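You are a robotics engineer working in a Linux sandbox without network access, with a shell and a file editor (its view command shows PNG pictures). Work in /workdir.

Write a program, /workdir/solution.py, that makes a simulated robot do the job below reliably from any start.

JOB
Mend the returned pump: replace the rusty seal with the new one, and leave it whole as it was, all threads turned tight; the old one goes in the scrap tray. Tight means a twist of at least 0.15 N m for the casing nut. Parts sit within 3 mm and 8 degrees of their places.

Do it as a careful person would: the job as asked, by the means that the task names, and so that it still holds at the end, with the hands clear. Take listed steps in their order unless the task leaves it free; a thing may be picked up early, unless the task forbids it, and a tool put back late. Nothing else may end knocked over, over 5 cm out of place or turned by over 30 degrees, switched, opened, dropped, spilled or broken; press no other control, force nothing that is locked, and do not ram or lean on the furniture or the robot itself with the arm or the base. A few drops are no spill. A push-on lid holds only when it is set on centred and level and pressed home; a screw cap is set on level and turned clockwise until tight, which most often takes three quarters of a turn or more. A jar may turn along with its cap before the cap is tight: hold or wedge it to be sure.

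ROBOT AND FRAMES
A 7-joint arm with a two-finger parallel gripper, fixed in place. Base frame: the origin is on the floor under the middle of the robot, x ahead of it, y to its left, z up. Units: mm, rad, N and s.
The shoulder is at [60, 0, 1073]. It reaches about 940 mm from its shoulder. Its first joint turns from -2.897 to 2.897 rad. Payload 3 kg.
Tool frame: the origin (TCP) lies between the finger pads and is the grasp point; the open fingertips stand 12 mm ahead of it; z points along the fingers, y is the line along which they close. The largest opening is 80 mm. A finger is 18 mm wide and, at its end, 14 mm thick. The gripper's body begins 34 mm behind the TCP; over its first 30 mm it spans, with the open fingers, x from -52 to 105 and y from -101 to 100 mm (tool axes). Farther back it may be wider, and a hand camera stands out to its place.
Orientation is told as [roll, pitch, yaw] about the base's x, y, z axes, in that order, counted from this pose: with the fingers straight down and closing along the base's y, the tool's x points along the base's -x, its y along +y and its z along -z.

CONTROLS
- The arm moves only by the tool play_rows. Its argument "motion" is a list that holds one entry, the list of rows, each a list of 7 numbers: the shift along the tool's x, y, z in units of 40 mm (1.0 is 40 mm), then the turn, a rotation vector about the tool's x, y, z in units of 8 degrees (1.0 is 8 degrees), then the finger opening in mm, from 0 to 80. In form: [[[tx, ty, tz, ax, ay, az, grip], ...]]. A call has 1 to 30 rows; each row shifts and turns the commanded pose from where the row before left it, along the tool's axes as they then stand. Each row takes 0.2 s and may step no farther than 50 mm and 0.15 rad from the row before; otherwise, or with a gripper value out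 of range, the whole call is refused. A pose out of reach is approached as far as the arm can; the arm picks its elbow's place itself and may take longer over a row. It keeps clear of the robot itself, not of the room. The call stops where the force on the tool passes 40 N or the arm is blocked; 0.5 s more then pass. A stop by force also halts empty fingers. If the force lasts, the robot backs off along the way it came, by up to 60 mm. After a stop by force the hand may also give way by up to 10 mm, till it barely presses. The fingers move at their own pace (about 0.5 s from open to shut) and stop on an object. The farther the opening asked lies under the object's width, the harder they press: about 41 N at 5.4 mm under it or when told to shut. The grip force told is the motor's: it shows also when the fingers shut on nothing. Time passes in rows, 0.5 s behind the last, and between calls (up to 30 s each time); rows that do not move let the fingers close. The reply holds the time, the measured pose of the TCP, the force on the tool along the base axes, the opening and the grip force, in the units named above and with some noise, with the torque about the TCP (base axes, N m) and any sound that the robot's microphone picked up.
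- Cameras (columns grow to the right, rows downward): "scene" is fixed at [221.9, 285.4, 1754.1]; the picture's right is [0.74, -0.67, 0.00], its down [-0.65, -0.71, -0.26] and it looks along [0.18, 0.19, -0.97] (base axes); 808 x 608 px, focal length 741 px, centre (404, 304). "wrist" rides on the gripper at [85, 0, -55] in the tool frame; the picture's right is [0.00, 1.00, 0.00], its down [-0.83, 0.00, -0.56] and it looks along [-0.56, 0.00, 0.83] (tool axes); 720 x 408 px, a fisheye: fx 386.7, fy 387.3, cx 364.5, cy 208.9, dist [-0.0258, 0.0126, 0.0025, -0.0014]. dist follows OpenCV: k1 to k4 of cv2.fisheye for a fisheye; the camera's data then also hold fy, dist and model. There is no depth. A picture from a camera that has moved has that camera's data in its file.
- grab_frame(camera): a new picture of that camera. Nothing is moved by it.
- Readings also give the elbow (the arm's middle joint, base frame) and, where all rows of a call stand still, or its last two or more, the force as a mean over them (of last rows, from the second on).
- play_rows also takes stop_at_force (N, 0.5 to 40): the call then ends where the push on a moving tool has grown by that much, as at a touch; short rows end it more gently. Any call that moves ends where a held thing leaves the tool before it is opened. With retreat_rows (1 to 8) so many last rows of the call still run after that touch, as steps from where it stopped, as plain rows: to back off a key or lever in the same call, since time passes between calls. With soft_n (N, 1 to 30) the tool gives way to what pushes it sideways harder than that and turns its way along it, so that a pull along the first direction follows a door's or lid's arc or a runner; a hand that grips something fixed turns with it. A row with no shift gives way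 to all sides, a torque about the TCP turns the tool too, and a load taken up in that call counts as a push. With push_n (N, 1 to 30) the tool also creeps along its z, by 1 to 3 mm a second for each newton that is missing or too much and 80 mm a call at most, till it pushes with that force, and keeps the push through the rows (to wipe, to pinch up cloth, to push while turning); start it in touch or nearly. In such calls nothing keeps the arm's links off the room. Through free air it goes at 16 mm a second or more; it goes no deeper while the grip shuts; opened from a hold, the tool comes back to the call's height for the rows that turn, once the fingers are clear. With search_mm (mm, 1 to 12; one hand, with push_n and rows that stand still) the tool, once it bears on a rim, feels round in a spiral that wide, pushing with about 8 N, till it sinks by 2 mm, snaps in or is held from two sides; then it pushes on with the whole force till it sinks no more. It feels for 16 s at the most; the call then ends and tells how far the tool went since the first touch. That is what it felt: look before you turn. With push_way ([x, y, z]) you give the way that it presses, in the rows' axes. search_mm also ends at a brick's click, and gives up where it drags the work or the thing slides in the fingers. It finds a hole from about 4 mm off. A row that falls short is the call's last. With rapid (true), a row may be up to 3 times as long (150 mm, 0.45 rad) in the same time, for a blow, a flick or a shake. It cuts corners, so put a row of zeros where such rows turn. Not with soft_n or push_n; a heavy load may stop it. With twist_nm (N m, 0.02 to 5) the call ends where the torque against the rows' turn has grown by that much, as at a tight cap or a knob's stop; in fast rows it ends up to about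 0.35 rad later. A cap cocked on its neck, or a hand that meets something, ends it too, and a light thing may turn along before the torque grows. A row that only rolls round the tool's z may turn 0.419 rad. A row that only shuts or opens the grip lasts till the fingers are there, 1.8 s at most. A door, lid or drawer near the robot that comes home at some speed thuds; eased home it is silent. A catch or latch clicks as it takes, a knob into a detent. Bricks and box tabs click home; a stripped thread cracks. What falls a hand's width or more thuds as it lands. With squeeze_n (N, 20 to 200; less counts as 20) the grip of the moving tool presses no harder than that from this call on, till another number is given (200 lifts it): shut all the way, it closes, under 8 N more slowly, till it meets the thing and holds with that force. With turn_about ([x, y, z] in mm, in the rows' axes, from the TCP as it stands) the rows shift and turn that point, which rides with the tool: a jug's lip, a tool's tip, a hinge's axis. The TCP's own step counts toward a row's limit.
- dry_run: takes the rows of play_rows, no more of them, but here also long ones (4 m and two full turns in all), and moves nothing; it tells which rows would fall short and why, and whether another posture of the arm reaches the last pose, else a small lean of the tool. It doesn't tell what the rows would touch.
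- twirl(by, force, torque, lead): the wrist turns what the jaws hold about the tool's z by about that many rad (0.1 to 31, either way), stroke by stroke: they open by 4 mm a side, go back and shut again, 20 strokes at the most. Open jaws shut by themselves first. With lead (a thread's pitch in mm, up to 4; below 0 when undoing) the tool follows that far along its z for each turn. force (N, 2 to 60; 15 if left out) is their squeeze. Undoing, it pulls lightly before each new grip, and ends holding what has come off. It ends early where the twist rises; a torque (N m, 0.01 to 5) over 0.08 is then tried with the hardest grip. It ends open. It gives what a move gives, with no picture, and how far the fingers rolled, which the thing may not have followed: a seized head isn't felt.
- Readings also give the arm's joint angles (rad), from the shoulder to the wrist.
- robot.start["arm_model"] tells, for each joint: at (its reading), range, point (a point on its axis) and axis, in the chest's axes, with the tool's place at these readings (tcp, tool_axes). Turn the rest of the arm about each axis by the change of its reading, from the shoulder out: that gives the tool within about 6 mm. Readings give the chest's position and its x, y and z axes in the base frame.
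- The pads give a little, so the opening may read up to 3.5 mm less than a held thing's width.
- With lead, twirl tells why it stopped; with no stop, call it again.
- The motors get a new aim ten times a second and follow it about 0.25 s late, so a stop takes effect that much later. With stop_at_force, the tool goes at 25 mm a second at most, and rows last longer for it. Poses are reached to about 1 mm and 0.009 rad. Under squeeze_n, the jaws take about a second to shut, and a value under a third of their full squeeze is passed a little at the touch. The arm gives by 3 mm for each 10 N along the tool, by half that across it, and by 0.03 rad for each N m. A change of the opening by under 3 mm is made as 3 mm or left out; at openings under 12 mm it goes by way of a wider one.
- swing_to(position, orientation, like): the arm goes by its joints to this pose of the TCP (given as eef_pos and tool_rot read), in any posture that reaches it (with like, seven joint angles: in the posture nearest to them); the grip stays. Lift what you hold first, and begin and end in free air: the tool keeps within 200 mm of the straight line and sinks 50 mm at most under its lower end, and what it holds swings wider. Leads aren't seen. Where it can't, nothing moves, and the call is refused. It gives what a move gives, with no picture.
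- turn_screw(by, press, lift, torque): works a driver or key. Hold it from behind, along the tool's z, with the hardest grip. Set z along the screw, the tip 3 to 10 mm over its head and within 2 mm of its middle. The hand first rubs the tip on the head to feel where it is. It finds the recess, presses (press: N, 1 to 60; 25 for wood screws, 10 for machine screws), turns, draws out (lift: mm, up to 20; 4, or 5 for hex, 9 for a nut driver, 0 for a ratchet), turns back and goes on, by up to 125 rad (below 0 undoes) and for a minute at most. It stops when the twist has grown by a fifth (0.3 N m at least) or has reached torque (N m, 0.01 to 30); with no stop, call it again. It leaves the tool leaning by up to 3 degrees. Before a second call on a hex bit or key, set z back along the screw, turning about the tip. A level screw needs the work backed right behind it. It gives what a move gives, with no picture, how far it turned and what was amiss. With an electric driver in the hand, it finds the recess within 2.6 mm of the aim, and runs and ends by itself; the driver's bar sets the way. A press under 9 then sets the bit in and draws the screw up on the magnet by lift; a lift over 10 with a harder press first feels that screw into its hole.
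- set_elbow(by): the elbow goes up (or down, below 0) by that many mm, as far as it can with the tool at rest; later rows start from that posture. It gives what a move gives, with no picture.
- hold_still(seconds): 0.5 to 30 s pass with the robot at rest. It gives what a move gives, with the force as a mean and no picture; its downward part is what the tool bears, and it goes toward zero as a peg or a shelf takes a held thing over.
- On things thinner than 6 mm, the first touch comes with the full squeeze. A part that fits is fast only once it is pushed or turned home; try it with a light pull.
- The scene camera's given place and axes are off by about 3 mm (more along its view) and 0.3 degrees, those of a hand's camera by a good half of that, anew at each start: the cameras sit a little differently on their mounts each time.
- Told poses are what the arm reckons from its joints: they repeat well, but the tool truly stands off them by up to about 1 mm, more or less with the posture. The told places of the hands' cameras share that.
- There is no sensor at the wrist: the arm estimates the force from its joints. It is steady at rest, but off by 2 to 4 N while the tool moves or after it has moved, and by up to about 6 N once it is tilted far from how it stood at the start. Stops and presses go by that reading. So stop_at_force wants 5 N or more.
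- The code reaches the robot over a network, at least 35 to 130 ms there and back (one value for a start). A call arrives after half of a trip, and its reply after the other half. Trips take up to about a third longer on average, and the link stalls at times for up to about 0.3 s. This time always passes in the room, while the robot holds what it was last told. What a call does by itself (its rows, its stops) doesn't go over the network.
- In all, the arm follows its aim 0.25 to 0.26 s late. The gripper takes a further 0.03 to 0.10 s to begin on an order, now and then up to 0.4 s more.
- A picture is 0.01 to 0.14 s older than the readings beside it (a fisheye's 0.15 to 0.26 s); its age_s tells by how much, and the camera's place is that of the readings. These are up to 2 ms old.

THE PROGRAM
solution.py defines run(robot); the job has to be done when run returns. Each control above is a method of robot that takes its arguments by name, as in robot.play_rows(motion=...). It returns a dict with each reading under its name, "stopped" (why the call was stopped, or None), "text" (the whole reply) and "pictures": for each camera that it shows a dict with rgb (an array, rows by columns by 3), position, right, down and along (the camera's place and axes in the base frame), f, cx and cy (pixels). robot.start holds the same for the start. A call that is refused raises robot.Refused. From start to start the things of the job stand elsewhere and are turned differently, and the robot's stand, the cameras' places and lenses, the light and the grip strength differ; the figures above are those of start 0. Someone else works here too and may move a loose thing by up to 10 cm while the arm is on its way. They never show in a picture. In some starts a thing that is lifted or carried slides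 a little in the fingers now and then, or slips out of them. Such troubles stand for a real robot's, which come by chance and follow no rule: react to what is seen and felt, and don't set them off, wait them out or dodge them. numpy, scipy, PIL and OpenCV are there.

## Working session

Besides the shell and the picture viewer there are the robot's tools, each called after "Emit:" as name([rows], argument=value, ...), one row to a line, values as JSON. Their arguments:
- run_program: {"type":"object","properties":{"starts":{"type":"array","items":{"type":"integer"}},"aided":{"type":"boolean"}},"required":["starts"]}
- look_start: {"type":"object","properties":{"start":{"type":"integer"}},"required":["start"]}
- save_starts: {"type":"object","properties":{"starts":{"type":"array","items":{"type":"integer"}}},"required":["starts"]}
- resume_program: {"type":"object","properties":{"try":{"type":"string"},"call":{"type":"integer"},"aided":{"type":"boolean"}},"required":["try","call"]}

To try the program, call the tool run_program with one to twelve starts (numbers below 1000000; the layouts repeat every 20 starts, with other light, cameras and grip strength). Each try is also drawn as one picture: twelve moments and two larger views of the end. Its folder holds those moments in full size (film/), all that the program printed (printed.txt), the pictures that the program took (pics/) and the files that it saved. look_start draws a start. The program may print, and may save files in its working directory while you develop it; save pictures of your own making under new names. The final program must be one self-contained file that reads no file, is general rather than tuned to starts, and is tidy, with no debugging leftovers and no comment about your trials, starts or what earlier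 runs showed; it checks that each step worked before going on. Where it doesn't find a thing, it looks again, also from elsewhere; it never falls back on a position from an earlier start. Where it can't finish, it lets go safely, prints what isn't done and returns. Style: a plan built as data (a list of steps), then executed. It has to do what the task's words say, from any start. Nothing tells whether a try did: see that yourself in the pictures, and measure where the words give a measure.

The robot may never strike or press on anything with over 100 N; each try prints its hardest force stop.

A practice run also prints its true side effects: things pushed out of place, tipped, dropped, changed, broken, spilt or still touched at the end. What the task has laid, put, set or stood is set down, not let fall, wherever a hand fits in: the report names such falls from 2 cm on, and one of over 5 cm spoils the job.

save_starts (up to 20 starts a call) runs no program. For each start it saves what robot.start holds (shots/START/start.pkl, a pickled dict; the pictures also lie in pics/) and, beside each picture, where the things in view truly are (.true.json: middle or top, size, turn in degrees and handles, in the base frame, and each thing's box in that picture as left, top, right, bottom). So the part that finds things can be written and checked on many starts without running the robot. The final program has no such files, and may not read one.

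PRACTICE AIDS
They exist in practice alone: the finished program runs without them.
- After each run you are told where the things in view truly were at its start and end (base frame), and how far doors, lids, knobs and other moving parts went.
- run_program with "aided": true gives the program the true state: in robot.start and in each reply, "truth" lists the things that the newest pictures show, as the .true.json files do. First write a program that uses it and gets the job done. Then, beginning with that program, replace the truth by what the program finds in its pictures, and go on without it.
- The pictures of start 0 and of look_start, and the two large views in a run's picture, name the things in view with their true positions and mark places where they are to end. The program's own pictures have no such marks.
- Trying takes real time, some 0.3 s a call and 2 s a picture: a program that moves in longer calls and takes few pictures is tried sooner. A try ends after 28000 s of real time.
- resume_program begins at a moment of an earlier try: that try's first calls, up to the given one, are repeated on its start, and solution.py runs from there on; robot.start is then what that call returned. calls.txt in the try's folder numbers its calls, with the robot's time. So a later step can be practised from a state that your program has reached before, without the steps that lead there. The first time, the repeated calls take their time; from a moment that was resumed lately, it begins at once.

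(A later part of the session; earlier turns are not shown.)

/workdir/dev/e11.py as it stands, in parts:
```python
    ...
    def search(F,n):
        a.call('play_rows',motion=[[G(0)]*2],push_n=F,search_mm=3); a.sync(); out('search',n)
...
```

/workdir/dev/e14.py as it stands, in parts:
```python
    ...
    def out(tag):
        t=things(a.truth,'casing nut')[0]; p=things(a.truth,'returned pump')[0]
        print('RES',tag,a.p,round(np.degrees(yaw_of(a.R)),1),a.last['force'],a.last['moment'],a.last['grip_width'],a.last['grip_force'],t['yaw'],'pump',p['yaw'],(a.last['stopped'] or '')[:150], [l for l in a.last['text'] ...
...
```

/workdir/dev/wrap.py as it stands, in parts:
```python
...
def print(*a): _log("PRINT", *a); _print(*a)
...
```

Emit:
run_program(starts=[81,504,94], aided=true)

```text
start 81: the program ran to its end; ended at 1071 s after 644 calls; force stops 0; side effects: none; picture: runs/044_start81/film.png
truly, at the start (base frame, mm): new seal middle [269.0, 499.0, 747.0], turned 99.0 degrees; casing cover middle [390.0, 404.0, 862.0], turned -45.0 degrees; casing nut middle [416.0, 430.0, 883.0], turned -45.0 degrees; casing nut middle [335.0, 409.0, 883.0], turned -45.0 degrees; casing nut middle [394.0, 350.0, 883.0], turned -45.0 degrees; scrap top [601.0, 333.0, 744.0], turned -45.0 degrees; returned pump middle [382.0, 396.0, 818.0], turned -45.0 degrees; scrap tray middle [601.0, 333.0, 754.0], turned -45.0 degrees
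truly, at the end (base frame, mm): casing cover middle [391.0, 404.0, 862.0], turned -46.0 degrees; casing nut middle [417.0, 430.0, 883.0], turned 95.0 degrees; casing nut middle [336.0, 409.0, 883.0], turned 160.0 degrees; casing nut middle [394.0, 350.0, 883.0], turned -155.0 degrees; rusty seal middle [602.0, 333.0, 751.0], turned -90.0 degrees; scrap top [601.0, 333.0, 744.0], turned -45.0 degrees; returned pump middle [382.0, 396.0, 818.0], turned -46.0 degrees; scrap tray middle [601.0, 333.0, 754.0], turned -45.0 degrees; seal change leaflet middle [525.0, 672.0, 873.0], turned -50.0 degrees
The pump has its new seal and is closed tight.
nut 1 [(0.14, 0.0), (0.19, 0.0), (0.16, 0.0), (0.15, 0.0), (0.16, 0.0), (0.15, 0.0), (0.06, -1.0)]
nut 2 [(0.01, 0.0), (0.05, -1.0), (0.08, -1.0), (0.04, -2.0), (0.03, -2.0), (0.03, -3.0), (0.06, -4.0)]
nut 3 [(0.11, 0.0), (0.14, 0.0), (0.08, -1.0), (0.16, -1.0), (0.1, -1.0), (0.14, -1.0), (0.22, -1.0)]

start 504: the program ran to its end; ended at 1249 s after 749 calls; force stops 0; side effects: none; picture: runs/044_start504/film.png
truly, at the start (base frame, mm): new seal middle [332.0, 614.0, 747.0], turned -94.0 degrees; casing cover middle [390.0, 475.0, 862.0], turned -45.0 degrees; casing nut middle [416.0, 501.0, 883.0], turned -45.0 degrees; casing nut middle [335.0, 479.0, 883.0], turned -45.0 degrees; casing nut middle [394.0, 420.0, 883.0], turned -45.0 degrees; scrap top [601.0, 403.0, 744.0], turned -45.0 degrees; returned pump middle [382.0, 467.0, 818.0], turned -45.0 degrees
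truly, at the end (base frame, mm): casing cover middle [392.0, 473.0, 862.0], turned -51.0 degrees; casing nut middle [419.0, 497.0, 883.0], turned -178.0 degrees; casing nut middle [337.0, 483.0, 883.0], turned -87.0 degrees; casing nut middle [391.0, 419.0, 883.0], turned -166.0 degrees; rusty seal middle [603.0, 404.0, 751.0], turned -89.0 degrees; scrap top [601.0, 403.0, 744.0], turned -45.0 degrees; returned pump middle [383.0, 466.0, 818.0], turned -50.0 degrees; scrap tray middle [601.0, 403.0, 754.0], turned -45.0 degrees; seal change leaflet middle [624.0, 769.0, 873.0], turned -53.0 degrees
screw_on nut 2: the nut 2 has shifted in the fingers
The pump has its new seal and is closed tight.
nut 1 [(0.03, 0.0), (0.1, 0.0), (0.09, 0.0), (0.18, 0.0), (0.21, 0.0), (0.27, 0.0), (0.25, 0.0)]
nut 2 [(0.22, 0.0), (0.22, 0.0), (0.29, 0.0), (0.32, 0.0), (0.34, 0.0), (0.28, 0.0), (0.3, 0.0)]
nut 3 [(0.18, 0.0), (0.16, 0.0), (0.17, 0.0), (0.12, -1.0), (0.2, -1.0), (0.18, -1.0), (0.22, -1.0)]

start 94: the program ran to its end; ended at 1393 s after 860 calls; force stops 0; side effects: none; picture: runs/044_start94/film.png
truly, at the start (base frame, mm): new seal middle [427.0, 752.0, 747.0], turned -132.0 degrees; casing cover middle [425.0, 510.0, 862.0], turned -45.0 degrees; casing nut middle [451.0, 536.0, 883.0], turned -45.0 degrees; casing nut middle [371.0, 514.0, 883.0], turned -45.0 degrees; casing nut middle [430.0, 456.0, 883.0], turned -45.0 degrees; scrap top [489.0, 650.0, 744.0], turned -20.0 degrees; returned pump middle [417.0, 502.0, 818.0], turned -45.0 degrees; scrap tray middle [489.0, 650.0, 754.0], turned -20.0 degrees
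truly, at the end (base frame, mm): casing cover middle [425.0, 509.0, 862.0], turned -43.0 degrees; casing nut middle [450.0, 536.0, 883.0], turned -114.0 degrees; casing nut middle [370.0, 512.0, 883.0], turned 45.0 degrees; casing nut middle [431.0, 455.0, 883.0], turned -146.0 degrees; rusty seal middle [471.0, 643.0, 751.0], turned 75.0 degrees; scrap top [489.0, 650.0, 744.0], turned -20.0 degrees; returned pump middle [417.0, 501.0, 818.0], turned -43.0 degrees; scrap tray middle [489.0, 650.0, 754.0], turned -20.0 degrees; seal change leaflet middle [647.0, 808.0, 873.0], turned -45.0 degrees
take_off nut 1: the part slipped out of the fingers
take_off impeller: the part slipped out of the fingers
fit_on_shaft impeller: the part slipped out of the fingers
fit_cover cover: the cover has shifted in the fingers
The pump has its new seal and is closed tight.
nut 1 [(0.11, 0.0), (0.19, 0.0), (0.19, 0.0), (0.18, 0.0), (0.17, 0.0), (0.28, 0.0), (0.27, 0.0)]
nut 2 [(0.01, -1.0), (0.01, -1.0), (0.02, -2.0), (-0.01, -2.0), (0.01, -3.0), (0.02, -3.0), (0.0, -4.0)]
nut 3 [(0.18, 0.0), (0.11, -1.0), (0.16, -1.0), (0.14, -1.0), (0.13, -1.0), (0.15, -2.0), (0.09, -2.0)]
```

```bash
cd /workdir && for s in 94 81; do sed -n "/STEP ('screw_on', 'nut 1')/,/STEP ('withdraw/p" runs/044_start$s/log.txt | awk '/<release/{p=1} /STEP/{p=0; print} p' | sed -E 's/ r\[[^]]*\]//; s/ e[0-9]+//; s/ t[0-9.]+//' | cut -c1-215 | grep -v "FIT"; done; grep -l -i "twirl\|twist_nm" dev/e*.py dev/p*.py
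```

```text
STEP ('screw_on', 'nut 1') call 561 real 977
 <release nut 1 loose [571.27,389.74,752.33] tilt100.4 | casing nut:[565,393,751]/y-61/t90 casing nut:[276,562,747]/y-91/t0 casing nut:[477,362,747]/y94/t0 returned pump:[417,502,818]/y-45/t0
  #584 rows1  p[571.3,390.2,797.5] a[-0.7,0.0,0.1] F[0.0,-0.6,-0.3] m-0.12 w33.7/0.0 q[0.35,0.44,-2.87]  
  #586 rows4  p[572.2,389.3,952.8] a[0.4,-0.9,0.1] F[-0.5,-0.5,0.1] m-0.13 w33.7/0.1 q[0.33,0.5,-2.87]  
  #587 rows17  p[565.3,386.1,952.6] a[-0.1,-0.3,-0.0] F[0.4,-0.6,0.2] m-0.07 w33.7/0.1 q[0.46,0.21,-0.85]  
  #588 rows1  p[565.3,386.2,952.5] a[-0.0,-0.1,-0.1] F[-0.2,0.0,-0.1] m-0.07 w79.9/0.0 q[0.46,0.22,-0.85]  
  #589 rows3 {'stop_at_force': 10} p[564.5,386.9,817.8] a[-0.9,0.5,-0.6] F[-0.2,-0.3,1.2] m-0.06 w79.9/0.0 q[0.51,0.16,-0.82]  
  #593 rows3  p[565.4,385.9,952.6] a[0.3,-0.7,-0.1] F[-0.9,0.0,-1.1] m-0.08 w79.9/0.0 q[0.47,0.2,-0.85]  
  #594 rows9  p[565.1,387.0,952.5] a[-0.3,0.6,-0.1] F[-1.7,-0.9,0.4] m-0.09 w79.9/0.2 q[0.6,0.06,0.15]  
  #595 rows3 {'stop_at_force': 10} p[565.5,386.0,818.0] a[0.1,-0.4,-0.4] F[-0.9,-0.4,0.3] m0.03 w79.9/0.0 q[0.6,0.06,0.16]  
 <identify=1.00 nut 1 loose [569.33,397.41,750.74] tilt90.8 | casing nut:[564,395,751]/y-61/t90 casing nut:[276,562,747]/y-91/t0 casing nut:[477,362,747]/y94/t0 returned pump:[417,502,818]/y-45/t0
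 <find nut 1 loose [569.33,397.41,750.74] tilt90.8 | casing nut:[564,395,751]/y-61/t90 casing nut:[276,562,747]/y-91/t0 casing nut:[477,362,747]/y94/t0 returned pump:[417,502,818]/y-45/t0
  #599 rows1  p[565.5,386.2,818.3] a[0.1,-0.1,0.0] F[-0.8,-0.5,0.2] m0.02 w34.4/0.1 q[0.6,0.06,0.16]  
  #600 rows3  p[564.6,385.7,941.0] a[-0.8,-0.6,1.0] F[-0.8,-0.7,-0.6] m-0.06 w34.4/0.1 q[0.58,0.08,0.15]  
  #601 rows4  p[559.5,392.0,940.1] a[0.4,0.3,0.1] F[-0.5,0.2,-0.3] m0.02 w34.4/0.1 q[0.65,0.02,0.3]  
  #602 rows3  p[559.0,391.9,819.2] a[-0.1,0.2,1.1] F[-0.5,-0.2,-0.6] m-0.06 w34.4/0.0 q[0.72,-0.07,0.34]  
 <examine=1.00 nut 1 loose [569.59,397.12,750.53] tilt90.8 | casing nut:[564,395,751]/y-61/t90 casing nut:[276,562,747]/y-91/t0 casing nut:[477,362,747]/y94/t0 returned pump:[417,502,818]/y-45/t0
  #606 rows1  p[559.5,390.9,817.4] a[0.1,-0.4,-0.5] F[-1.7,-0.3,-0.2] m-0.03 w34.4/0.0 q[0.72,-0.07,0.33]  
  #607 rows4 {'stop_at_force': 10} p[559.4,391.4,780.4] a[0.0,0.1,0.5] F[-1.4,0.6,-0.3] m-0.01 w34.4/0.1 q[0.73,-0.08,0.34]  
  #608 rows2 {'stop_at_force': 10} p[559.0,390.9,764.5] a[-0.4,-0.4,-0.4] F[-0.1,0.6,-0.6] m-0.11 w34.4/0.0 q[0.71,-0.06,0.33]  
  #609 rows3 {'stop_at_force': 10} p[559.8,391.5,757.2] a[0.4,0.2,-0.7] F[-0.2,-0.1,-0.1] m-0.01 w34.4/0.1 q[0.71,-0.07,0.33]  
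  #610 rows1  p[559.8,391.7,757.3] a[0.3,0.3,-0.4] F[0.2,0.5,-0.5] m-0.03 w20.9/20.4 q[0.72,-0.07,0.34]  
 <take nut 1 hand [-8.23,-0.1,10.17] tilt71.0 | casing nut:[563,395,751]/y-61/t90 casing nut:[276,562,747]/y-91/t0 casing nut:[477,362,747]/y94/t0 returned pump:[417,502,818]/y-45/t0
  #611 rows3  p[559.8,391.5,783.0] a[0.3,0.1,0.3] F[-0.8,0.3,-1.6] m-0.07 w20.9/20.3 q[0.71,-0.06,0.33]  
  #613 rows5  p[559.2,391.3,969.4] a[-0.4,-0.1,-0.6] F[-1.3,0.1,-2.5] m0.09 w20.9/20.3 q[0.65,0.02,0.26]  
  #614 rows13  p[556.4,398.0,969.6] a[-0.1,0.3,-0.4] F[-0.2,-1.6,-0.2] m-0.17 w20.9/20.5 q[0.45,0.08,0.72]  
  #615 rows4  p[558.2,398.3,796.2] a[1.7,0.6,0.4] F[-1.1,-1.2,1.2] m-0.16 w20.9/20.2 q[0.46,0.08,0.61]  
  #616 rows3 {'stop_at_force': 10} p[557.0,397.8,769.7] a[0.5,0.1,-0.1] F[-0.1,-2.1,1.5] m-0.15 w20.9/20.0 q[0.46,0.08,0.6]  
  #617 rows14 {'stop_at_force': 6} p[556.2,397.8,756.6] a[-0.3,0.1,4.8] F[-0.6,-2.9,1.9] m-0.23 w20.9/20.1 q[0.46,0.09,0.59] STOP stopped in row 14: the force on the tool changed by as much as was ask 
  #618 rows1  p[556.2,397.8,756.6] a[0.0,0.0,0.0] F[-0.2,-2.4,1.2] m-0.22 w33.9/0.1 q[0.46,0.09,0.59]  
 <release nut 1 loose [554.66,398.15,743.62] tilt25.1 | casing nut:[555,398,747]/y-179/t0 casing nut:[276,562,747]/y-91/t0 casing nut:[477,362,747]/y94/t0 returned pump:[417,502,818]/y-45/t0
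  #619 rows1  p[556.3,397.8,794.6] a[0.1,0.0,-0.8] F[-0.4,-1.6,-0.1] m-0.23 w33.9/0.0 q[0.45,0.09,0.61]  
  #621 rows5  p[556.3,398.1,982.7] a[0.1,0.3,-0.1] F[0.1,-2.5,-0.4] m-0.29 w33.9/0.0 q[0.42,0.12,0.74]  
  #622 rows16  p[551.8,399.9,982.2] a[-0.0,1.0,-0.6] F[-0.9,-0.5,-0.8] m0.01 w33.9/0.0 q[0.41,0.3,-0.81]  
  #623 rows1  p[552.4,399.6,952.6] a[0.6,0.7,-0.0] F[-1.2,-0.4,0.9] m-0.03 w33.9/0.1 q[0.41,0.29,-0.8]  
  #624 rows1  p[552.2,399.4,952.3] a[0.2,0.3,-0.3] F[-1.5,-0.7,0.7] m-0.04 w79.9/0.2 q[0.41,0.29,-0.8]  
  #625 rows3 {'stop_at_force': 10} p[551.8,398.6,819.1] a[-0.0,-0.3,0.7] F[-1.2,-0.9,0.8] m0.04 w79.9/0.0 q[0.48,0.21,-0.76]  
  #629 rows3  p[551.8,397.9,952.4] a[-0.0,-0.9,-0.2] F[-0.9,-0.4,0.0] m0.01 w79.9/0.2 q[0.43,0.27,-0.8]  
  #630 rows9  p[551.8,398.4,952.7] a[-0.0,-0.5,0.0] F[-1.5,-0.5,0.2] m0.01 w79.9/0.1 q[0.57,0.12,0.2]  
  #631 rows3 {'stop_at_force': 10} p[552.3,398.9,818.0] a[0.5,0.0,-0.4] F[0.7,-1.2,1.2] m0.13 w79.9/0.0 q[0.58,0.1,0.22]  
 <identify=1.00 nut 1 loose [554.63,397.57,739.69] tilt0.0 | casing nut:[555,398,747]/y-179/t0 casing nut:[276,562,747]/y-91/t0 casing nut:[477,362,747]/y94/t0 returned pump:[417,502,818]/y-45/t0
 <find nut 1 loose [554.63,397.57,739.69] tilt0.0 | casing nut:[555,398,747]/y-179/t0 casing nut:[276,562,747]/y-91/t0 casing nut:[477,362,747]/y94/t0 returned pump:[417,502,818]/y-45/t0
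  #635 rows1  p[552.3,398.9,818.2] a[0.3,0.0,-0.1] F[0.2,-1.0,1.1] m0.14 w34.4/0.0 q[0.58,0.1,0.22]  
  #636 rows3  p[551.9,398.3,940.9] a[-0.1,-0.6,0.9] F[0.3,-0.1,-0.9] m-0.13 w34.4/0.0 q[0.56,0.13,0.2]  
  #637 rows10  p[554.6,397.6,940.6] a[-0.0,0.0,0.6] F[-1.1,-1.2,0.0] m-0.08 w34.4/0.1 q[0.37,0.33,-1.03]  
  #638 rows3  p[554.8,398.4,813.9] a[0.2,0.8,0.2] F[-0.6,-0.1,0.2] m-0.01 w34.4/0.2 q[0.44,0.25,-0.98]  
 <examine=1.00 nut 1 loose [554.48,397.35,739.62] tilt0.0 | casing nut:[555,398,747]/y-179/t0 casing nut:[276,562,747]/y-91/t0 casing nut:[477,362,747]/y94/t0 returned pump:[417,502,818]/y-45/t0
  #642 rows1  p[554.4,397.6,813.6] a[-0.1,0.2,-0.0] F[-0.2,-0.3,0.3] m0.01 w34.4/0.1 q[0.44,0.25,-0.98]  
  #643 rows4 {'stop_at_force': 10} p[554.9,397.2,775.3] a[0.4,-0.2,-0.3] F[-0.7,-0.7,0.6] m0.0 w34.4/0.1 q[0.45,0.23,-0.97]  
  #644 rows2 {'stop_at_force': 10} p[554.6,396.8,760.5] a[0.1,-0.6,-0.1] F[-1.5,-1.0,1.8] m0.01 w34.4/0.1 q[0.46,0.22,-0.96]  
  #645 rows3 {'stop_at_force': 10} p[554.8,397.4,753.9] a[0.3,0.0,0.3] F[-0.7,-2.0,0.9] m-0.02 w34.4/0.0 q[0.46,0.22,-0.96]  
  #646 rows1  p[554.7,397.4,753.8] a[0.1,0.0,0.1] F[-0.6,-1.5,0.6] m-0.02 w20.9/19.9 q[0.46,0.22,-0.96]  
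 <take nut 1 hand [-0.04,0.23,14.18] tilt0.1 | casing nut:[555,398,747]/y-179/t0 casing nut:[276,562,747]/y-91/t0 casing nut:[477,362,747]/y94/t0 returned pump:[417,502,818]/y-45/t0
  #647 rows3  p[554.6,397.0,778.6] a[0.0,-0.4,-0.1] F[-1.4,-1.3,-1.0] m-0.16 w20.9/19.7 q[0.45,0.23,-0.96]  
  #648 rows4  p[554.1,397.1,940.1] a[-0.5,-0.2,0.1] F[-0.6,-1.3,-1.3] m0.0 w20.9/19.6 q[0.38,0.33,-1.03]  
  #649 rows18  p[450.1,534.7,940.9] a[-0.9,-0.1,0.9] F[0.0,-1.4,-0.4] m-0.02 w20.9/19.6 q[0.33,0.71,-2.84]  
  #650 rows1  p[450.6,534.3,929.9] a[-0.4,-0.5,0.1] F[-0.2,-1.2,-1.8] m-0.02 w20.9/19.5 q[0.34,0.7,-2.84]  
 <measure_held nut 1 hand [-0.49,0.58,14.1] tilt0.1 | casing nut:[451,535,923]/y-51/t0 casing nut:[276,562,747]/y-91/t0 casing nut:[477,362,747]/y94/t0 returned pump:[417,502,818]/y-45/t0
 <line_up nut 1 hand [-0.49,0.58,14.1] tilt0.1 | casing nut:[451,535,923]/y-51/t0 casing nut:[276,562,747]/y-91/t0 casing nut:[477,362,747]/y94/t0 returned pump:[417,502,818]/y-45/t0
  #653 rows1 {'stop_at_force': 10} p[451.7,536.0,920.7] a[-0.1,-0.1,-0.0] F[-1.3,-1.7,0.8] m-0.07 w20.9/20.1 q[0.35,0.69,-2.83]  
  #654 rows1 {'stop_at_force': 10} p[451.9,536.5,913.1] a[0.1,0.4,0.4] F[-1.1,-0.7,1.2] m-0.01 w20.9/20.1 q[0.35,0.68,-2.82]  
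  #655 rows1 {'stop_at_force': 10} p[451.7,536.0,907.7] a[-0.1,-0.1,-0.0] F[-0.6,-0.3,-0.7] m0.04 w20.9/20.5 q[0.35,0.68,-2.81]  
  #656 rows7 {'stop_at_force': 10.0} p[452.1,535.5,899.7] a[0.3,-0.5,-0.0] F[-0.7,0.7,-0.3] m0.01 w20.9/19.7 q[0.36,0.67,-2.81]  
  #657 rows1  p[452.1,535.5,899.9] a[0.3,-0.5,0.2] F[-1.1,0.3,-0.3] m0.02 w20.9/20.1 q[0.36,0.67,-2.81]  
  #658 rows4 {'stop_at_force': 7.0} p[451.5,535.2,895.9] a[-0.3,-0.8,1.4] F[-1.9,-0.6,1.4] m0.03 w20.9/19.7 q[0.36,0.67,-2.81] STOP stopped in row 4: the force on the tool changed by as much as was aske 
  #659 rows2  p[451.5,535.2,895.9] a[0.0,0.0,1.6] F[-4.7,-4.1,3.9] m0.02 w20.9/19.9 q[0.36,0.67,-2.81]  
  #660 rows1  p[451.5,535.2,895.9] a[0.0,0.0,0.0] F[-1.8,-0.9,1.4] m0.03 w20.9/19.9 q[0.36,0.67,-2.81]  
  #661 rows1  p[452.0,535.5,896.1] a[0.5,0.3,0.2] F[-1.5,-0.2,0.2] m0.01 w33.7/0.1 q[0.36,0.67,-2.81]  
 <release nut 1 pump [451.67,534.53,881.8] tilt0.2 | casing nut:[451,536,889]/y-51/t0 casing nut:[276,562,747]/y-91/t0 casing nut:[477,362,747]/y94/t0 returned pump:[417,502,818]/y-45/t0
  #662 rows1  p[451.3,536.0,896.2] a[-0.2,0.8,0.3] F[-1.4,-0.8,-0.4] m0.09 w33.7/0.1 q[0.32,0.72,-3.08]  
  #663 rows27  p[451.7,536.0,894.9] a[0.2,0.8,0.0] F[0.0,-0.1,-0.3] m-0.02 w33.9/0.1 q[0.32,0.72,-3.08]  
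  #664 rows27  p[451.9,536.0,894.7] a[0.4,0.8,0.6] F[-0.3,-0.1,-0.4] m-0.12 w34.3/0.1 q[0.32,0.73,-3.08]  
  #665 rows27  p[451.8,536.2,893.4] a[0.3,1.0,0.0] F[-1.1,-0.7,-0.7] m-0.08 w33.5/0.0 q[0.31,0.74,-3.07]  
  #666 rows27  p[450.8,536.1,893.0] a[-0.7,0.9,0.4] F[-0.8,-0.5,-0.1] m0.03 w33.7/0.1 q[0.32,0.72,-3.08]  
  #667 rows27  p[452.1,535.4,892.4] a[0.6,0.2,0.5] F[-1.1,0.7,-1.4] m0.03 w34.2/0.1 q[0.31,0.73,-3.08]  
  #668 rows27  p[451.3,535.9,891.7] a[-0.2,0.7,0.6] F[-0.7,0.2,0.1] m-0.17 w33.9/0.0 q[0.32,0.72,-3.08]  
  #669 rows27  p[451.7,535.8,891.5] a[0.2,0.6,1.1] F[0.3,-0.1,-0.1] m0.02 w33.7/0.1 q[0.32,0.72,-3.08]  
  #670 rows27  p[452.0,535.1,890.3] a[0.5,-0.1,0.7] F[-1.4,-0.7,-1.2] m-0.01 w33.9/0.0 q[0.31,0.73,-3.07]  
  #671 rows27  p[452.5,535.6,890.0] a[1.0,0.4,0.4] F[-1.2,-0.1,-0.9] m0.0 w33.7/0.0 q[0.33,0.72,-3.08]  
  #672 twirl {'by': 4.0, 'lead': 1.0, 'force': 30, 'torque': 0.18} p[452.3,535.7,889.9] a[0.8,0.5,0.3] F[-0.4,-1.2,-0.3] m-0.07 w33.7/0.1 q[0.37,0.66,-2.73] STOP the twist at the wrist rose to the torque asked for [
  #673 rows2  p[452.1,535.4,939.7] a[-0.2,-0.3,-0.3] F[-0.8,0.0,-1.7] m-0.01 w33.7/0.0 q[0.34,0.7,-2.76]  
  #674 rows2  p[417.0,500.9,939.3] a[-0.0,-0.3,-0.7] F[0.2,-0.3,0.0] m0.03 w33.7/0.1 q[0.24,0.77,-2.83]  
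 <height_on_pump=0.02 nut 1 pump [451.67,534.53,881.8] tilt0.2 | casing nut:[452,536,883]/y-117/t0 casing nut:[276,562,747]/y-91/t0 casing nut:[477,362,747]/y94/t0 returned pump:[417,503,818]/y-46/t0
STEP ('screw_on', 'nut 2') call 676 real 1250
 <release nut 2 pump [371.96,515.82,882.71] tilt0.4 | casing nut:[452,536,883]/y-117/t0 casing nut:[371,516,889]/y38/t0 casing nut:[477,362,747]/y94/t0 returned pump:[417,503,818]/y-46/t0
  #703 rows1  p[371.2,514.7,897.0] a[0.1,0.2,-0.2] F[0.1,0.1,-1.1] m0.03 w33.7/0.1 q[0.25,0.82,-3.07]  
  #704 rows27  p[370.7,514.7,894.9] a[-0.4,0.2,0.0] F[-1.1,-0.4,-1.8] m-0.07 w34.2/0.1 q[0.26,0.81,-3.07]  
  #705 rows27  p[371.6,514.7,894.3] a[0.5,0.2,0.2] F[0.3,-0.6,-1.0] m-0.03 w33.7/0.0 q[0.27,0.81,-3.07]  
  #706 rows27  p[371.6,515.2,893.9] a[0.5,0.7,0.5] F[-1.1,-0.2,-0.3] m-0.01 w34.2/0.0 q[0.27,0.8,-3.06]  
  #707 rows27  p[371.1,514.3,892.7] a[0.0,-0.2,0.1] F[-0.1,0.3,-0.7] m-0.02 w33.9/0.1 q[0.26,0.8,-3.06]  
  #708 rows27  p[371.7,514.5,892.1] a[0.6,-0.0,0.2] F[-0.1,0.7,-1.6] m-0.06 w33.9/0.0 q[0.26,0.8,-3.07]  
  #709 rows27  p[371.4,514.4,891.7] a[0.3,-0.1,0.6] F[-1.0,-0.6,-0.2] m-0.05 w34.0/0.0 q[0.28,0.78,-3.07]  
  #710 rows27  p[371.2,514.0,890.9] a[0.1,-0.5,0.5] F[-0.5,0.0,-1.5] m-0.04 w33.7/0.0 q[0.28,0.79,-3.07]  
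  #711 rows27  p[371.2,514.5,890.0] a[0.1,-0.0,0.4] F[-0.4,-0.7,-1.2] m0.1 w33.6/0.1 q[0.27,0.8,-3.06]  
  #712 rows27  p[370.3,514.9,890.7] a[-0.8,0.4,1.1] F[-0.4,1.6,-1.3] m-0.06 w34.0/0.1 q[0.29,0.78,-3.08]  
  #713 twirl {'by': 4.0, 'lead': 1.0, 'force': 30, 'torque': 0.18} p[371.0,514.9,890.4] a[-0.1,0.4,0.8] F[-0.7,-0.5,-0.8] m0.02 w33.7/0.1 q[0.32,0.74,-2.82] STOP the twist at the wrist rose to the torque asked for [
  #714 rows2  p[370.4,514.9,940.0] a[-0.6,0.0,0.0] F[0.1,1.1,-1.8] m-0.04 w33.7/0.0 q[0.27,0.81,-2.88]  
  #715 rows2  p[418.1,501.4,939.9] a[0.4,-0.4,-0.1] F[-0.6,0.0,0.0] m0.01 w33.7/0.1 q[0.25,0.76,-2.83]  
 <height_on_pump=0.68 nut 2 pump [371.96,515.82,882.71] tilt0.4 | casing nut:[451,536,883]/y-116/t0 casing nut:[371,515,883]/y46/t0 casing nut:[477,362,747]/y94/t0 returned pump:[417,503,818]/y-45/t0
STEP ('screw_on', 'nut 3') call 717 real 1427
 <release nut 3 pump [428.95,455.05,881.53] tilt0.1 | casing nut:[451,536,883]/y-116/t0 casing nut:[371,515,883]/y46/t0 casing nut:[429,456,889]/y-140/t0 returned pump:[417,503,818]/y-45/t0
  #755 rows1  p[428.9,457.1,895.3] a[-0.5,1.3,0.3] F[-0.2,-1.0,-1.3] m-0.03 w33.7/0.1 q[0.17,0.75,-3.08]  
  #756 rows27  p[429.6,457.0,894.6] a[0.2,1.2,-0.3] F[-0.3,0.4,-0.5] m-0.06 w34.3/0.0 q[0.17,0.74,-3.09]  
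  #757 rows27  p[429.5,457.4,894.6] a[0.1,1.6,0.5] F[-0.6,0.2,-1.4] m0.01 w33.7/0.1 q[0.18,0.74,-3.08]  
  #758 rows27  p[429.9,456.7,893.7] a[0.5,0.9,0.3] F[-1.0,-0.4,-0.5] m-0.06 w33.6/0.1 q[0.18,0.74,-3.09]  
  #759 rows27  p[429.5,456.8,892.9] a[0.1,1.0,0.3] F[-1.5,-1.3,-0.9] m0.04 w34.2/0.0 q[0.18,0.74,-3.09]  
  #760 rows27  p[429.8,457.1,892.1] a[0.4,1.3,0.2] F[-0.1,0.0,-0.6] m-0.11 w34.4/0.0 q[0.18,0.73,-3.08]  
  #761 rows27  p[429.4,456.9,891.4] a[0.0,1.1,0.3] F[-1.2,0.3,-0.2] m-0.08 w34.4/0.0 q[0.18,0.74,-3.08]  
  #762 rows27  p[429.5,456.7,890.9] a[0.1,0.9,0.5] F[-0.8,-0.3,0.7] m-0.1 w34.2/0.0 q[0.18,0.73,-3.08]  
  #763 rows27  p[429.1,456.5,890.5] a[-0.3,0.7,0.9] F[-0.7,-0.1,-0.5] m-0.2 w33.7/0.2 q[0.18,0.73,-3.08]  
  #764 rows27  p[429.3,456.2,890.5] a[-0.1,0.4,0.9] F[-1.3,-0.9,-0.7] m0.05 w33.9/0.1 q[0.18,0.73,-3.08]  
  #765 twirl {'by': 4.0, 'lead': 1.0, 'force': 30, 'torque': 0.18} p[432.0,455.7,890.1] a[2.6,-0.1,0.5] F[-0.9,0.2,-1.2] m0.08 w33.7/0.1 q[0.22,0.68,-2.82] STOP the twist at the wrist rose to the torque asked for ['
  #766 rows2  p[431.9,455.9,940.0] a[-0.1,0.2,0.0] F[-0.3,-0.4,-1.9] m-0.06 w33.7/0.0 q[0.17,0.75,-2.88]  
  #767 rows2  p[417.8,501.8,939.2] a[0.6,0.1,-0.8] F[-0.8,-1.1,0.1] m-0.12 w33.7/0.0 q[0.27,0.74,-2.84]  
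 <height_on_pump=-0.01 nut 3 pump [428.95,455.05,881.53] tilt0.1 | casing nut:[450,536,883]/y-114/t0 casing nut:[370,512,883]/y49/t0 casing nut:[431,455,883]/y-144/t0 returned pump:[417,501,818]/y-43/t0
STEP ('withdraw',) call 769 real 1675
STEP ('screw_on', 'nut 1') call 424 real 842
 <release nut 1 pump [415.11,430.35,882.4] tilt0.0 | casing nut:[416,430,889]/y162/t0 casing nut:[229,406,747]/y-88/t0 casing nut:[441,256,747]/y87/t0 returned pump:[382,396,818]/y-45/t0
  #452 rows2  p[415.0,430.1,895.3] a[-0.2,-0.1,-0.5] F[0.3,0.0,0.5] m-0.26 w34.0/0.1 q[-0.36,1.37,-3.07]  
  #453 rows27  p[415.3,429.6,895.5] a[0.1,-0.6,0.0] F[1.6,-0.4,-0.2] m-0.11 w33.9/0.1 q[-0.36,1.37,-3.08]  
  #454 rows27  p[415.4,429.8,895.0] a[0.2,-0.4,0.2] F[2.8,-0.6,-0.2] m-0.17 w33.7/0.0 q[-0.36,1.37,-3.07]  
  #455 rows27  p[415.6,429.8,893.8] a[0.4,-0.4,-0.2] F[0.9,-1.3,1.1] m-0.19 w34.4/0.0 q[-0.36,1.37,-3.07]  
  #456 rows27  p[414.9,429.5,892.9] a[-0.3,-0.7,-0.4] F[1.2,-1.1,-0.5] m-0.1 w33.5/0.0 q[-0.36,1.37,-3.07]  
  #457 rows27  p[415.5,429.8,892.4] a[0.3,-0.4,-0.1] F[1.6,-1.0,-0.3] m-0.13 w33.7/0.1 q[-0.36,1.37,-3.06]  
  #458 rows27  p[415.5,429.9,891.9] a[0.3,-0.3,0.1] F[0.0,-0.7,-1.2] m0.02 w34.4/0.1 q[-0.36,1.37,-3.06]  
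  #459 rows27  p[415.6,429.9,891.4] a[0.4,-0.3,0.4] F[0.7,-0.1,-0.4] m-0.26 w34.0/0.1 q[-0.36,1.37,-3.06]  
  #460 rows27  p[415.5,429.8,890.7] a[0.3,-0.4,0.4] F[1.5,-1.1,1.0] m-0.17 w33.7/0.0 q[-0.36,1.37,-3.06]  
  #461 rows27  p[415.0,430.3,890.7] a[-0.2,0.1,0.5] F[0.6,-1.0,-1.0] m-0.1 w34.3/0.1 q[-0.36,1.37,-3.06]  
  #462 twirl {'by': 4.0, 'lead': 1.0, 'force': 30, 'torque': 0.18} p[415.6,430.0,890.8] a[0.4,-0.2,0.6] F[0.3,-2.2,-0.9] m-0.11 w32.8/0.1 q[-0.35,1.35,-2.95] STOP the twist at the wrist rose to the torque asked for 
  #463 rows4  p[415.8,430.4,1069.9] a[0.2,0.4,-0.1] F[1.4,0.3,-1.1] m-0.03 w32.8/0.0 q[-0.48,1.7,-3.06]  
  #464 swing_to  p[406.3,427.0,1070.1] a[-9.4,-3.1,0.1] F[1.4,-0.8,-0.5] m-0.25 w32.8/0.1 q[0.76,0.13,-3.1]  
  #465 rows4  p[381.5,396.5,939.7] a[0.0,0.2,-0.3] F[1.3,-0.8,0.2] m0.04 w32.8/0.0 q[0.75,0.14,-3.09]  
 <height_on_pump=0.29 nut 1 pump [415.11,430.35,882.4] tilt0.0 | casing nut:[416,430,883]/y95/t0 casing nut:[229,406,747]/y-88/t0 casing nut:[441,256,747]/y87/t0 returned pump:[382,396,818]/y-45/t0
STEP ('screw_on', 'nut 2') call 467 real 1015
 <release nut 2 pump [335.03,409.29,882.58] tilt0.1 | casing nut:[416,430,883]/y95/t0 casing nut:[336,409,889]/y155/t0 casing nut:[441,256,747]/y87/t0 returned pump:[382,397,818]/y-45/t0
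  #496 rows1  p[336.3,409.1,896.4] a[1.2,-0.1,-0.1] F[0.8,-1.2,-0.6] m-0.11 w33.7/0.1 q[0.94,0.04,-3.1]  
  #497 rows27  p[336.0,410.0,895.8] a[0.9,0.8,0.3] F[1.6,-1.4,0.0] m-0.25 w33.7/0.1 q[0.88,0.09,-3.1]  
  #498 rows27  p[336.1,409.5,894.7] a[1.0,0.3,-0.1] F[2.0,0.1,0.0] m0.04 w33.9/0.1 q[0.89,0.09,-3.11]  
  #499 rows27  p[336.2,409.6,893.9] a[1.1,0.4,-0.1] F[0.0,-0.9,-0.7] m-0.17 w33.7/0.0 q[0.88,0.1,-3.1]  
  #500 rows27  p[335.7,409.7,893.5] a[0.6,0.5,0.2] F[1.6,-0.7,-0.4] m-0.07 w34.2/0.1 q[0.88,0.1,-3.1]  
  #501 rows27  p[335.8,409.7,892.8] a[0.7,0.5,0.3] F[0.5,-0.6,0.3] m-0.09 w33.9/0.1 q[0.85,0.13,-3.1]  
  #502 rows27  p[335.6,409.9,892.1] a[0.5,0.7,0.3] F[1.5,-0.8,-0.7] m0.02 w33.9/0.0 q[0.95,0.03,-3.11]  
  #503 rows27  p[335.8,409.5,891.3] a[0.7,0.3,0.3] F[1.3,-1.5,-0.5] m-0.04 w34.2/0.1 q[0.93,0.05,-3.11]  
  #504 rows27  p[336.3,410.0,890.9] a[1.2,0.8,0.6] F[1.8,-1.8,0.2] m-0.1 w33.7/0.0 q[0.9,0.08,-3.11]  
  #505 rows27  p[335.7,409.6,890.6] a[0.6,0.4,0.4] F[2.0,-0.5,-0.6] m-0.12 w33.9/0.0 q[0.86,0.12,-3.1]  
  #506 twirl {'by': 4.0, 'lead': 1.0, 'force': 30, 'torque': 0.18} p[335.5,409.8,890.6] a[0.4,0.6,0.4] F[1.2,-0.1,-1.0] m-0.05 w32.8/0.1 q[0.88,0.1,-2.65] STOP the twist at the wrist rose to the torque asked for ['f
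  #507 rows2  p[335.2,408.9,940.1] a[-0.3,-0.9,0.1] F[0.4,-1.0,-0.9] m-0.21 w32.8/0.0 q[0.87,0.11,-2.67]  
  #508 rows3  p[382.0,397.0,939.7] a[0.3,0.1,-0.3] F[-0.2,-0.4,0.1] m-0.01 w32.8/0.0 q[0.8,0.09,-3.1]  
 <height_on_pump=-0.13 nut 2 pump [335.03,409.29,882.58] tilt0.1 | casing nut:[416,430,883]/y95/t0 casing nut:[336,410,883]/y164/t0 casing nut:[441,256,747]/y87/t0 returned pump:[382,397,818]/y-46/t0
STEP ('screw_on', 'nut 3') call 510 real 1210
 <release nut 3 pump [393.23,349.69,882.59] tilt0.3 | casing nut:[416,430,883]/y95/t0 casing nut:[336,410,883]/y165/t0 casing nut:[394,350,889]/y-148/t0 returned pump:[382,397,818]/y-46/t0
  #539 rows1  p[393.2,349.8,897.1] a[0.0,0.1,0.1] F[1.7,-0.9,-0.8] m-0.13 w33.7/0.0 q[0.76,0.05,-3.1]  
  #540 rows27  p[393.7,350.2,895.9] a[0.5,0.5,0.4] F[2.4,-2.0,-0.2] m-0.14 w33.7/0.1 q[0.75,0.06,-3.12]  
  #541 rows27  p[393.5,349.8,895.0] a[0.3,0.1,0.2] F[1.3,-0.6,-0.5] m-0.09 w34.4/0.0 q[0.65,0.16,-3.09]  
  #542 rows27  p[393.6,350.0,894.5] a[0.4,0.3,0.5] F[2.0,0.2,-0.4] m-0.18 w33.7/0.1 q[0.65,0.16,-3.1]  
  #543 rows27  p[393.7,350.3,893.7] a[0.5,0.6,0.4] F[1.7,-0.9,-0.7] m-0.18 w33.7/0.1 q[0.66,0.15,-3.09]  
  #544 rows27  p[393.7,350.3,893.2] a[0.5,0.6,0.7] F[1.6,0.0,-0.6] m-0.11 w34.4/0.1 q[0.68,0.13,-3.11]  
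  #545 rows27  p[393.6,350.2,892.1] a[0.4,0.5,0.3] F[1.7,-0.5,-0.2] m-0.14 w33.9/0.0 q[0.68,0.13,-3.1]  
  #546 rows27  p[393.5,350.0,891.6] a[0.3,0.3,0.6] F[1.8,-1.8,-1.1] m-0.06 w33.9/0.0 q[0.66,0.15,-3.1]  
  #547 rows27  p[393.5,350.5,891.1] a[0.3,0.8,0.8] F[0.4,-0.1,-0.1] m-0.16 w34.2/0.1 q[0.67,0.14,-3.09]  
  #548 rows27  p[393.2,350.2,890.6] a[0.0,0.5,0.4] F[1.5,-0.9,-0.3] m-0.11 w33.5/0.1 q[0.76,0.05,-3.12]  
  #549 twirl {'by': 4.0, 'lead': 1.0, 'force': 30, 'torque': 0.18} p[393.3,350.0,890.7] a[0.1,0.3,0.5] F[1.0,-0.3,-0.9] m-0.11 w33.7/0.0 q[0.75,0.06,-2.98] STOP the twist at the wrist rose to the torque asked for ['
  #550 rows2  p[393.2,349.2,940.1] a[-0.1,-0.8,0.1] F[1.1,-1.0,-1.8] m-0.17 w33.7/0.0 q[0.74,0.06,-2.98]  
  #551 rows2  p[381.5,397.0,940.0] a[0.3,0.4,-0.0] F[1.2,-1.8,-0.4] m-0.23 w33.7/0.0 q[0.78,0.11,-3.09]  
 <height_on_pump=-0.11 nut 3 pump [393.23,349.69,882.59] tilt0.3 | casing nut:[416,430,883]/y95/t0 casing nut:[336,409,883]/y165/t0 casing nut:[394,350,883]/y-154/t0 returned pump:[382,396,818]/y-46/t0
STEP ('withdraw',) call 553 real 1393
dev/e12.py
dev/e14.py
dev/e3.py
dev/p10.py
```

```bash
cd /workdir && cat dev/e14.py | head -50; grep -l "twist" runs/0[01]*/printed.txt; python3 - <<'EOF'
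import pickle,glob,re
m=pickle.load(open('runs/044_start94/meta.pkl','rb'))
print([t for t in m['shots'][-1]['truth'] if 'nut' in t['name']][0])
for f in sorted(glob.glob('runs/03[5-8]*/log.txt'))+sorted(glob.glob('runs/044*/log.txt')):
    L=open(f).read().split('\n'); out=[]; last={}
    for l in L:
        a=re.match(r' <(release|height_on_pump=\S+) nut (\d) pump \[([^\]]*)\]',l)
        if a:
            p=[float(x) for x in a.group(3).split(',')]
            nuts=[([float(x) for x in q.split(',')],float(y)) for q,y in re.findall(r'casing nut:\[([^\]]*)\]/y(-?\d+)',l)]
            py=re.search(r'pump:\[[^\]]*\]/y(-?\d+)',l)
            if not nuts or not py: continue
            q,y=min(nuts,key=lambda n:(n[0][0]-p[0])**2+(n[0][1]-p[1])**2); y-=float(py.group(1))
            if a.group(1)=='release': last[a.group(2)]=y
            elif a.group(2) in last: out.append((a.group(2),int((y-last.pop(a.group(2))+180)%360-180)))
    g=re.findall(r' w2\d\.\d/(\d+)',open(f).read())
    print(f[5:17],out,'grip',max(map(int,g)),re.findall(r'fingers rolled: ([-\d.]+)',open(f).read()))
EOF
```

```text
def run(robot):
    a = Arm(robot); a.grip=33
    def out(tag):
        t=things(a.truth,'casing nut')[0]; p=things(a.truth,'returned pump')[0]
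        print('RES',tag,a.p,round(np.degrees(yaw_of(a.R)),1),a.last['force'],a.last['moment'],a.last['grip_width'],a.last['grip_force'],t['yaw'],'pump',p['yaw'],(a.last['stopped'] or '')[:150], [l for l in a.last['text'].split('\n') if 'heard' in l or 'went' in l or 'roll' in l or 'twist' in l])
    out('start')
    p,R=a.p,a.R
    for g in (33,0):
        for tw in (0.1,0.15,0.2,0.25,0.3,0.4,0.5,0.7):
            a.move(p,R,33); a.jaws(g)
            roll(a,1.0,g,rate=0.1,twist_nm=tw); out('g%d tw%.2f'%(g,tw)); a.jaws(33)
    a.move(p,R,33)
    for tq in (0.2,0.3,0.5):
        a.call('twirl',by=1.5,lead=1.0,force=30,torque=tq); out('twirl %.2f'%tq)
runs/013_start19/printed.txt
runs/014_start19/printed.txt
runs/016_start19/printed.txt
{'name': 'casing nut', 'centre': [450.0, 536.0, 883.0], 'size': [22.0, 22.0, 14.0], 'yaw': -114.0, 'tilt': 0, 'foot_top_z': [876.0, 890.0]}
035_start80/ [('1', -33), ('2', -14), ('3', -15)] grip 30 ['0.035', '0.035', '0.017']
035_start82/ [('1', -75), ('2', -1), ('3', -17)] grip 40 ['0.035', '0.297', '0.0']
035_start84/ [('1', -60), ('2', -1), ('3', -18)] grip 33 ['0.035', '0.017', '0.017']
035_start85/ [('1', -74), ('2', -1), ('3', -18)] grip 37 ['0.035', '0.035', '0.0']
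035_start86/ [('1', -68), ('2', 5), ('3', -7)] grip 25 ['0.035', '0.0', '0.035']
035_start87/ [('1', -62), ('2', -2), ('3', -20)] grip 38 ['0.017', '0.035', '0.035']
035_start88/ [('1', -87), ('2', 6), ('3', -12)] grip 38 ['0.279', '0.035', '0.035']
035_start89/ [('1', -82), ('2', 2), ('3', -12)] grip 35 ['0.035', '0.017', '0.192']
035_start92/ [('1', -42), ('2', -11), ('3', -13)] grip 30 ['0.035', '0.017', '0.384']
035_start93/ [('1', -56), ('2', -2), ('3', -11)] grip 31 ['0.035', '0.314', '0.035']
036_start81/ [('1', -63), ('2', 6), ('3', -7)] grip 23 ['0.035', '0.035', '0.035']
036_start83/ [('1', -78), ('2', 14), ('3', -4)] grip 28 ['0.035', '0.035', '0.017']
036_start90/ [('1', -77), ('2', -2), ('3', -22)] grip 42 ['0.035', '0.297', '0.279']
036_start91/ [('1', -82), ('2', 24), ('3', 6)] grip 30 ['0.035', '0.297', '0.035']
036_start94/ [('1', -55), ('2', -1), ('3', -12)] grip 24 ['0.035', '0.035', '0.367']
036_start95/ [('1', -81), ('2', -1), ('3', -17)] grip 44 ['0.017', '0.035', '0.035']
036_start96/ [('1', -64), ('2', -2), ('3', -22)] grip 41 ['0.035', '0.035', '0.0']
036_start97/ [('1', -70), ('2', -1), ('3', -19)] grip 43 ['0.035', '0.297', '0.384']
036_start98/ [('1', -65), ('2', -1), ('3', -22)] grip 41 ['0.035', '0.035', '0.035']
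036_start99/ [('1', -65), ('2', 0), ('3', -17)] grip 34 ['0.035', '0.017', '0.017']
037_start70/ [('3', -13)] grip 27 ['0.297']
038_start60/ [] grip 43 []
038_start62/ [] grip 30 []
038_start64/ [('1', -64), ('2', -2), ('3', -16)] grip 34 ['0.035', '0.0', '0.0']
038_start66/ [] grip 42 []
038_start68/ [('1', -73), ('2', 16), ('3', 0)] grip 23 ['0.035', '0.035', '0.035']
038_start77/ [('1', -88), ('2', -2), ('3', -22)] grip 43 ['0.0', '0.384', '0.017']
044_start504 [('1', -64), ('2', -2), ('3', -25)] grip 45 ['0.035', '0.314', '0.0']
044_start81/ [('1', -67), ('2', 10), ('3', -6)] grip 23 ['0.035', '0.367', '0.035']
044_start94/ [('1', -65), ('2', 7), ('3', -6)] grip 24 ['0.297', '0.035', '0.035']
```

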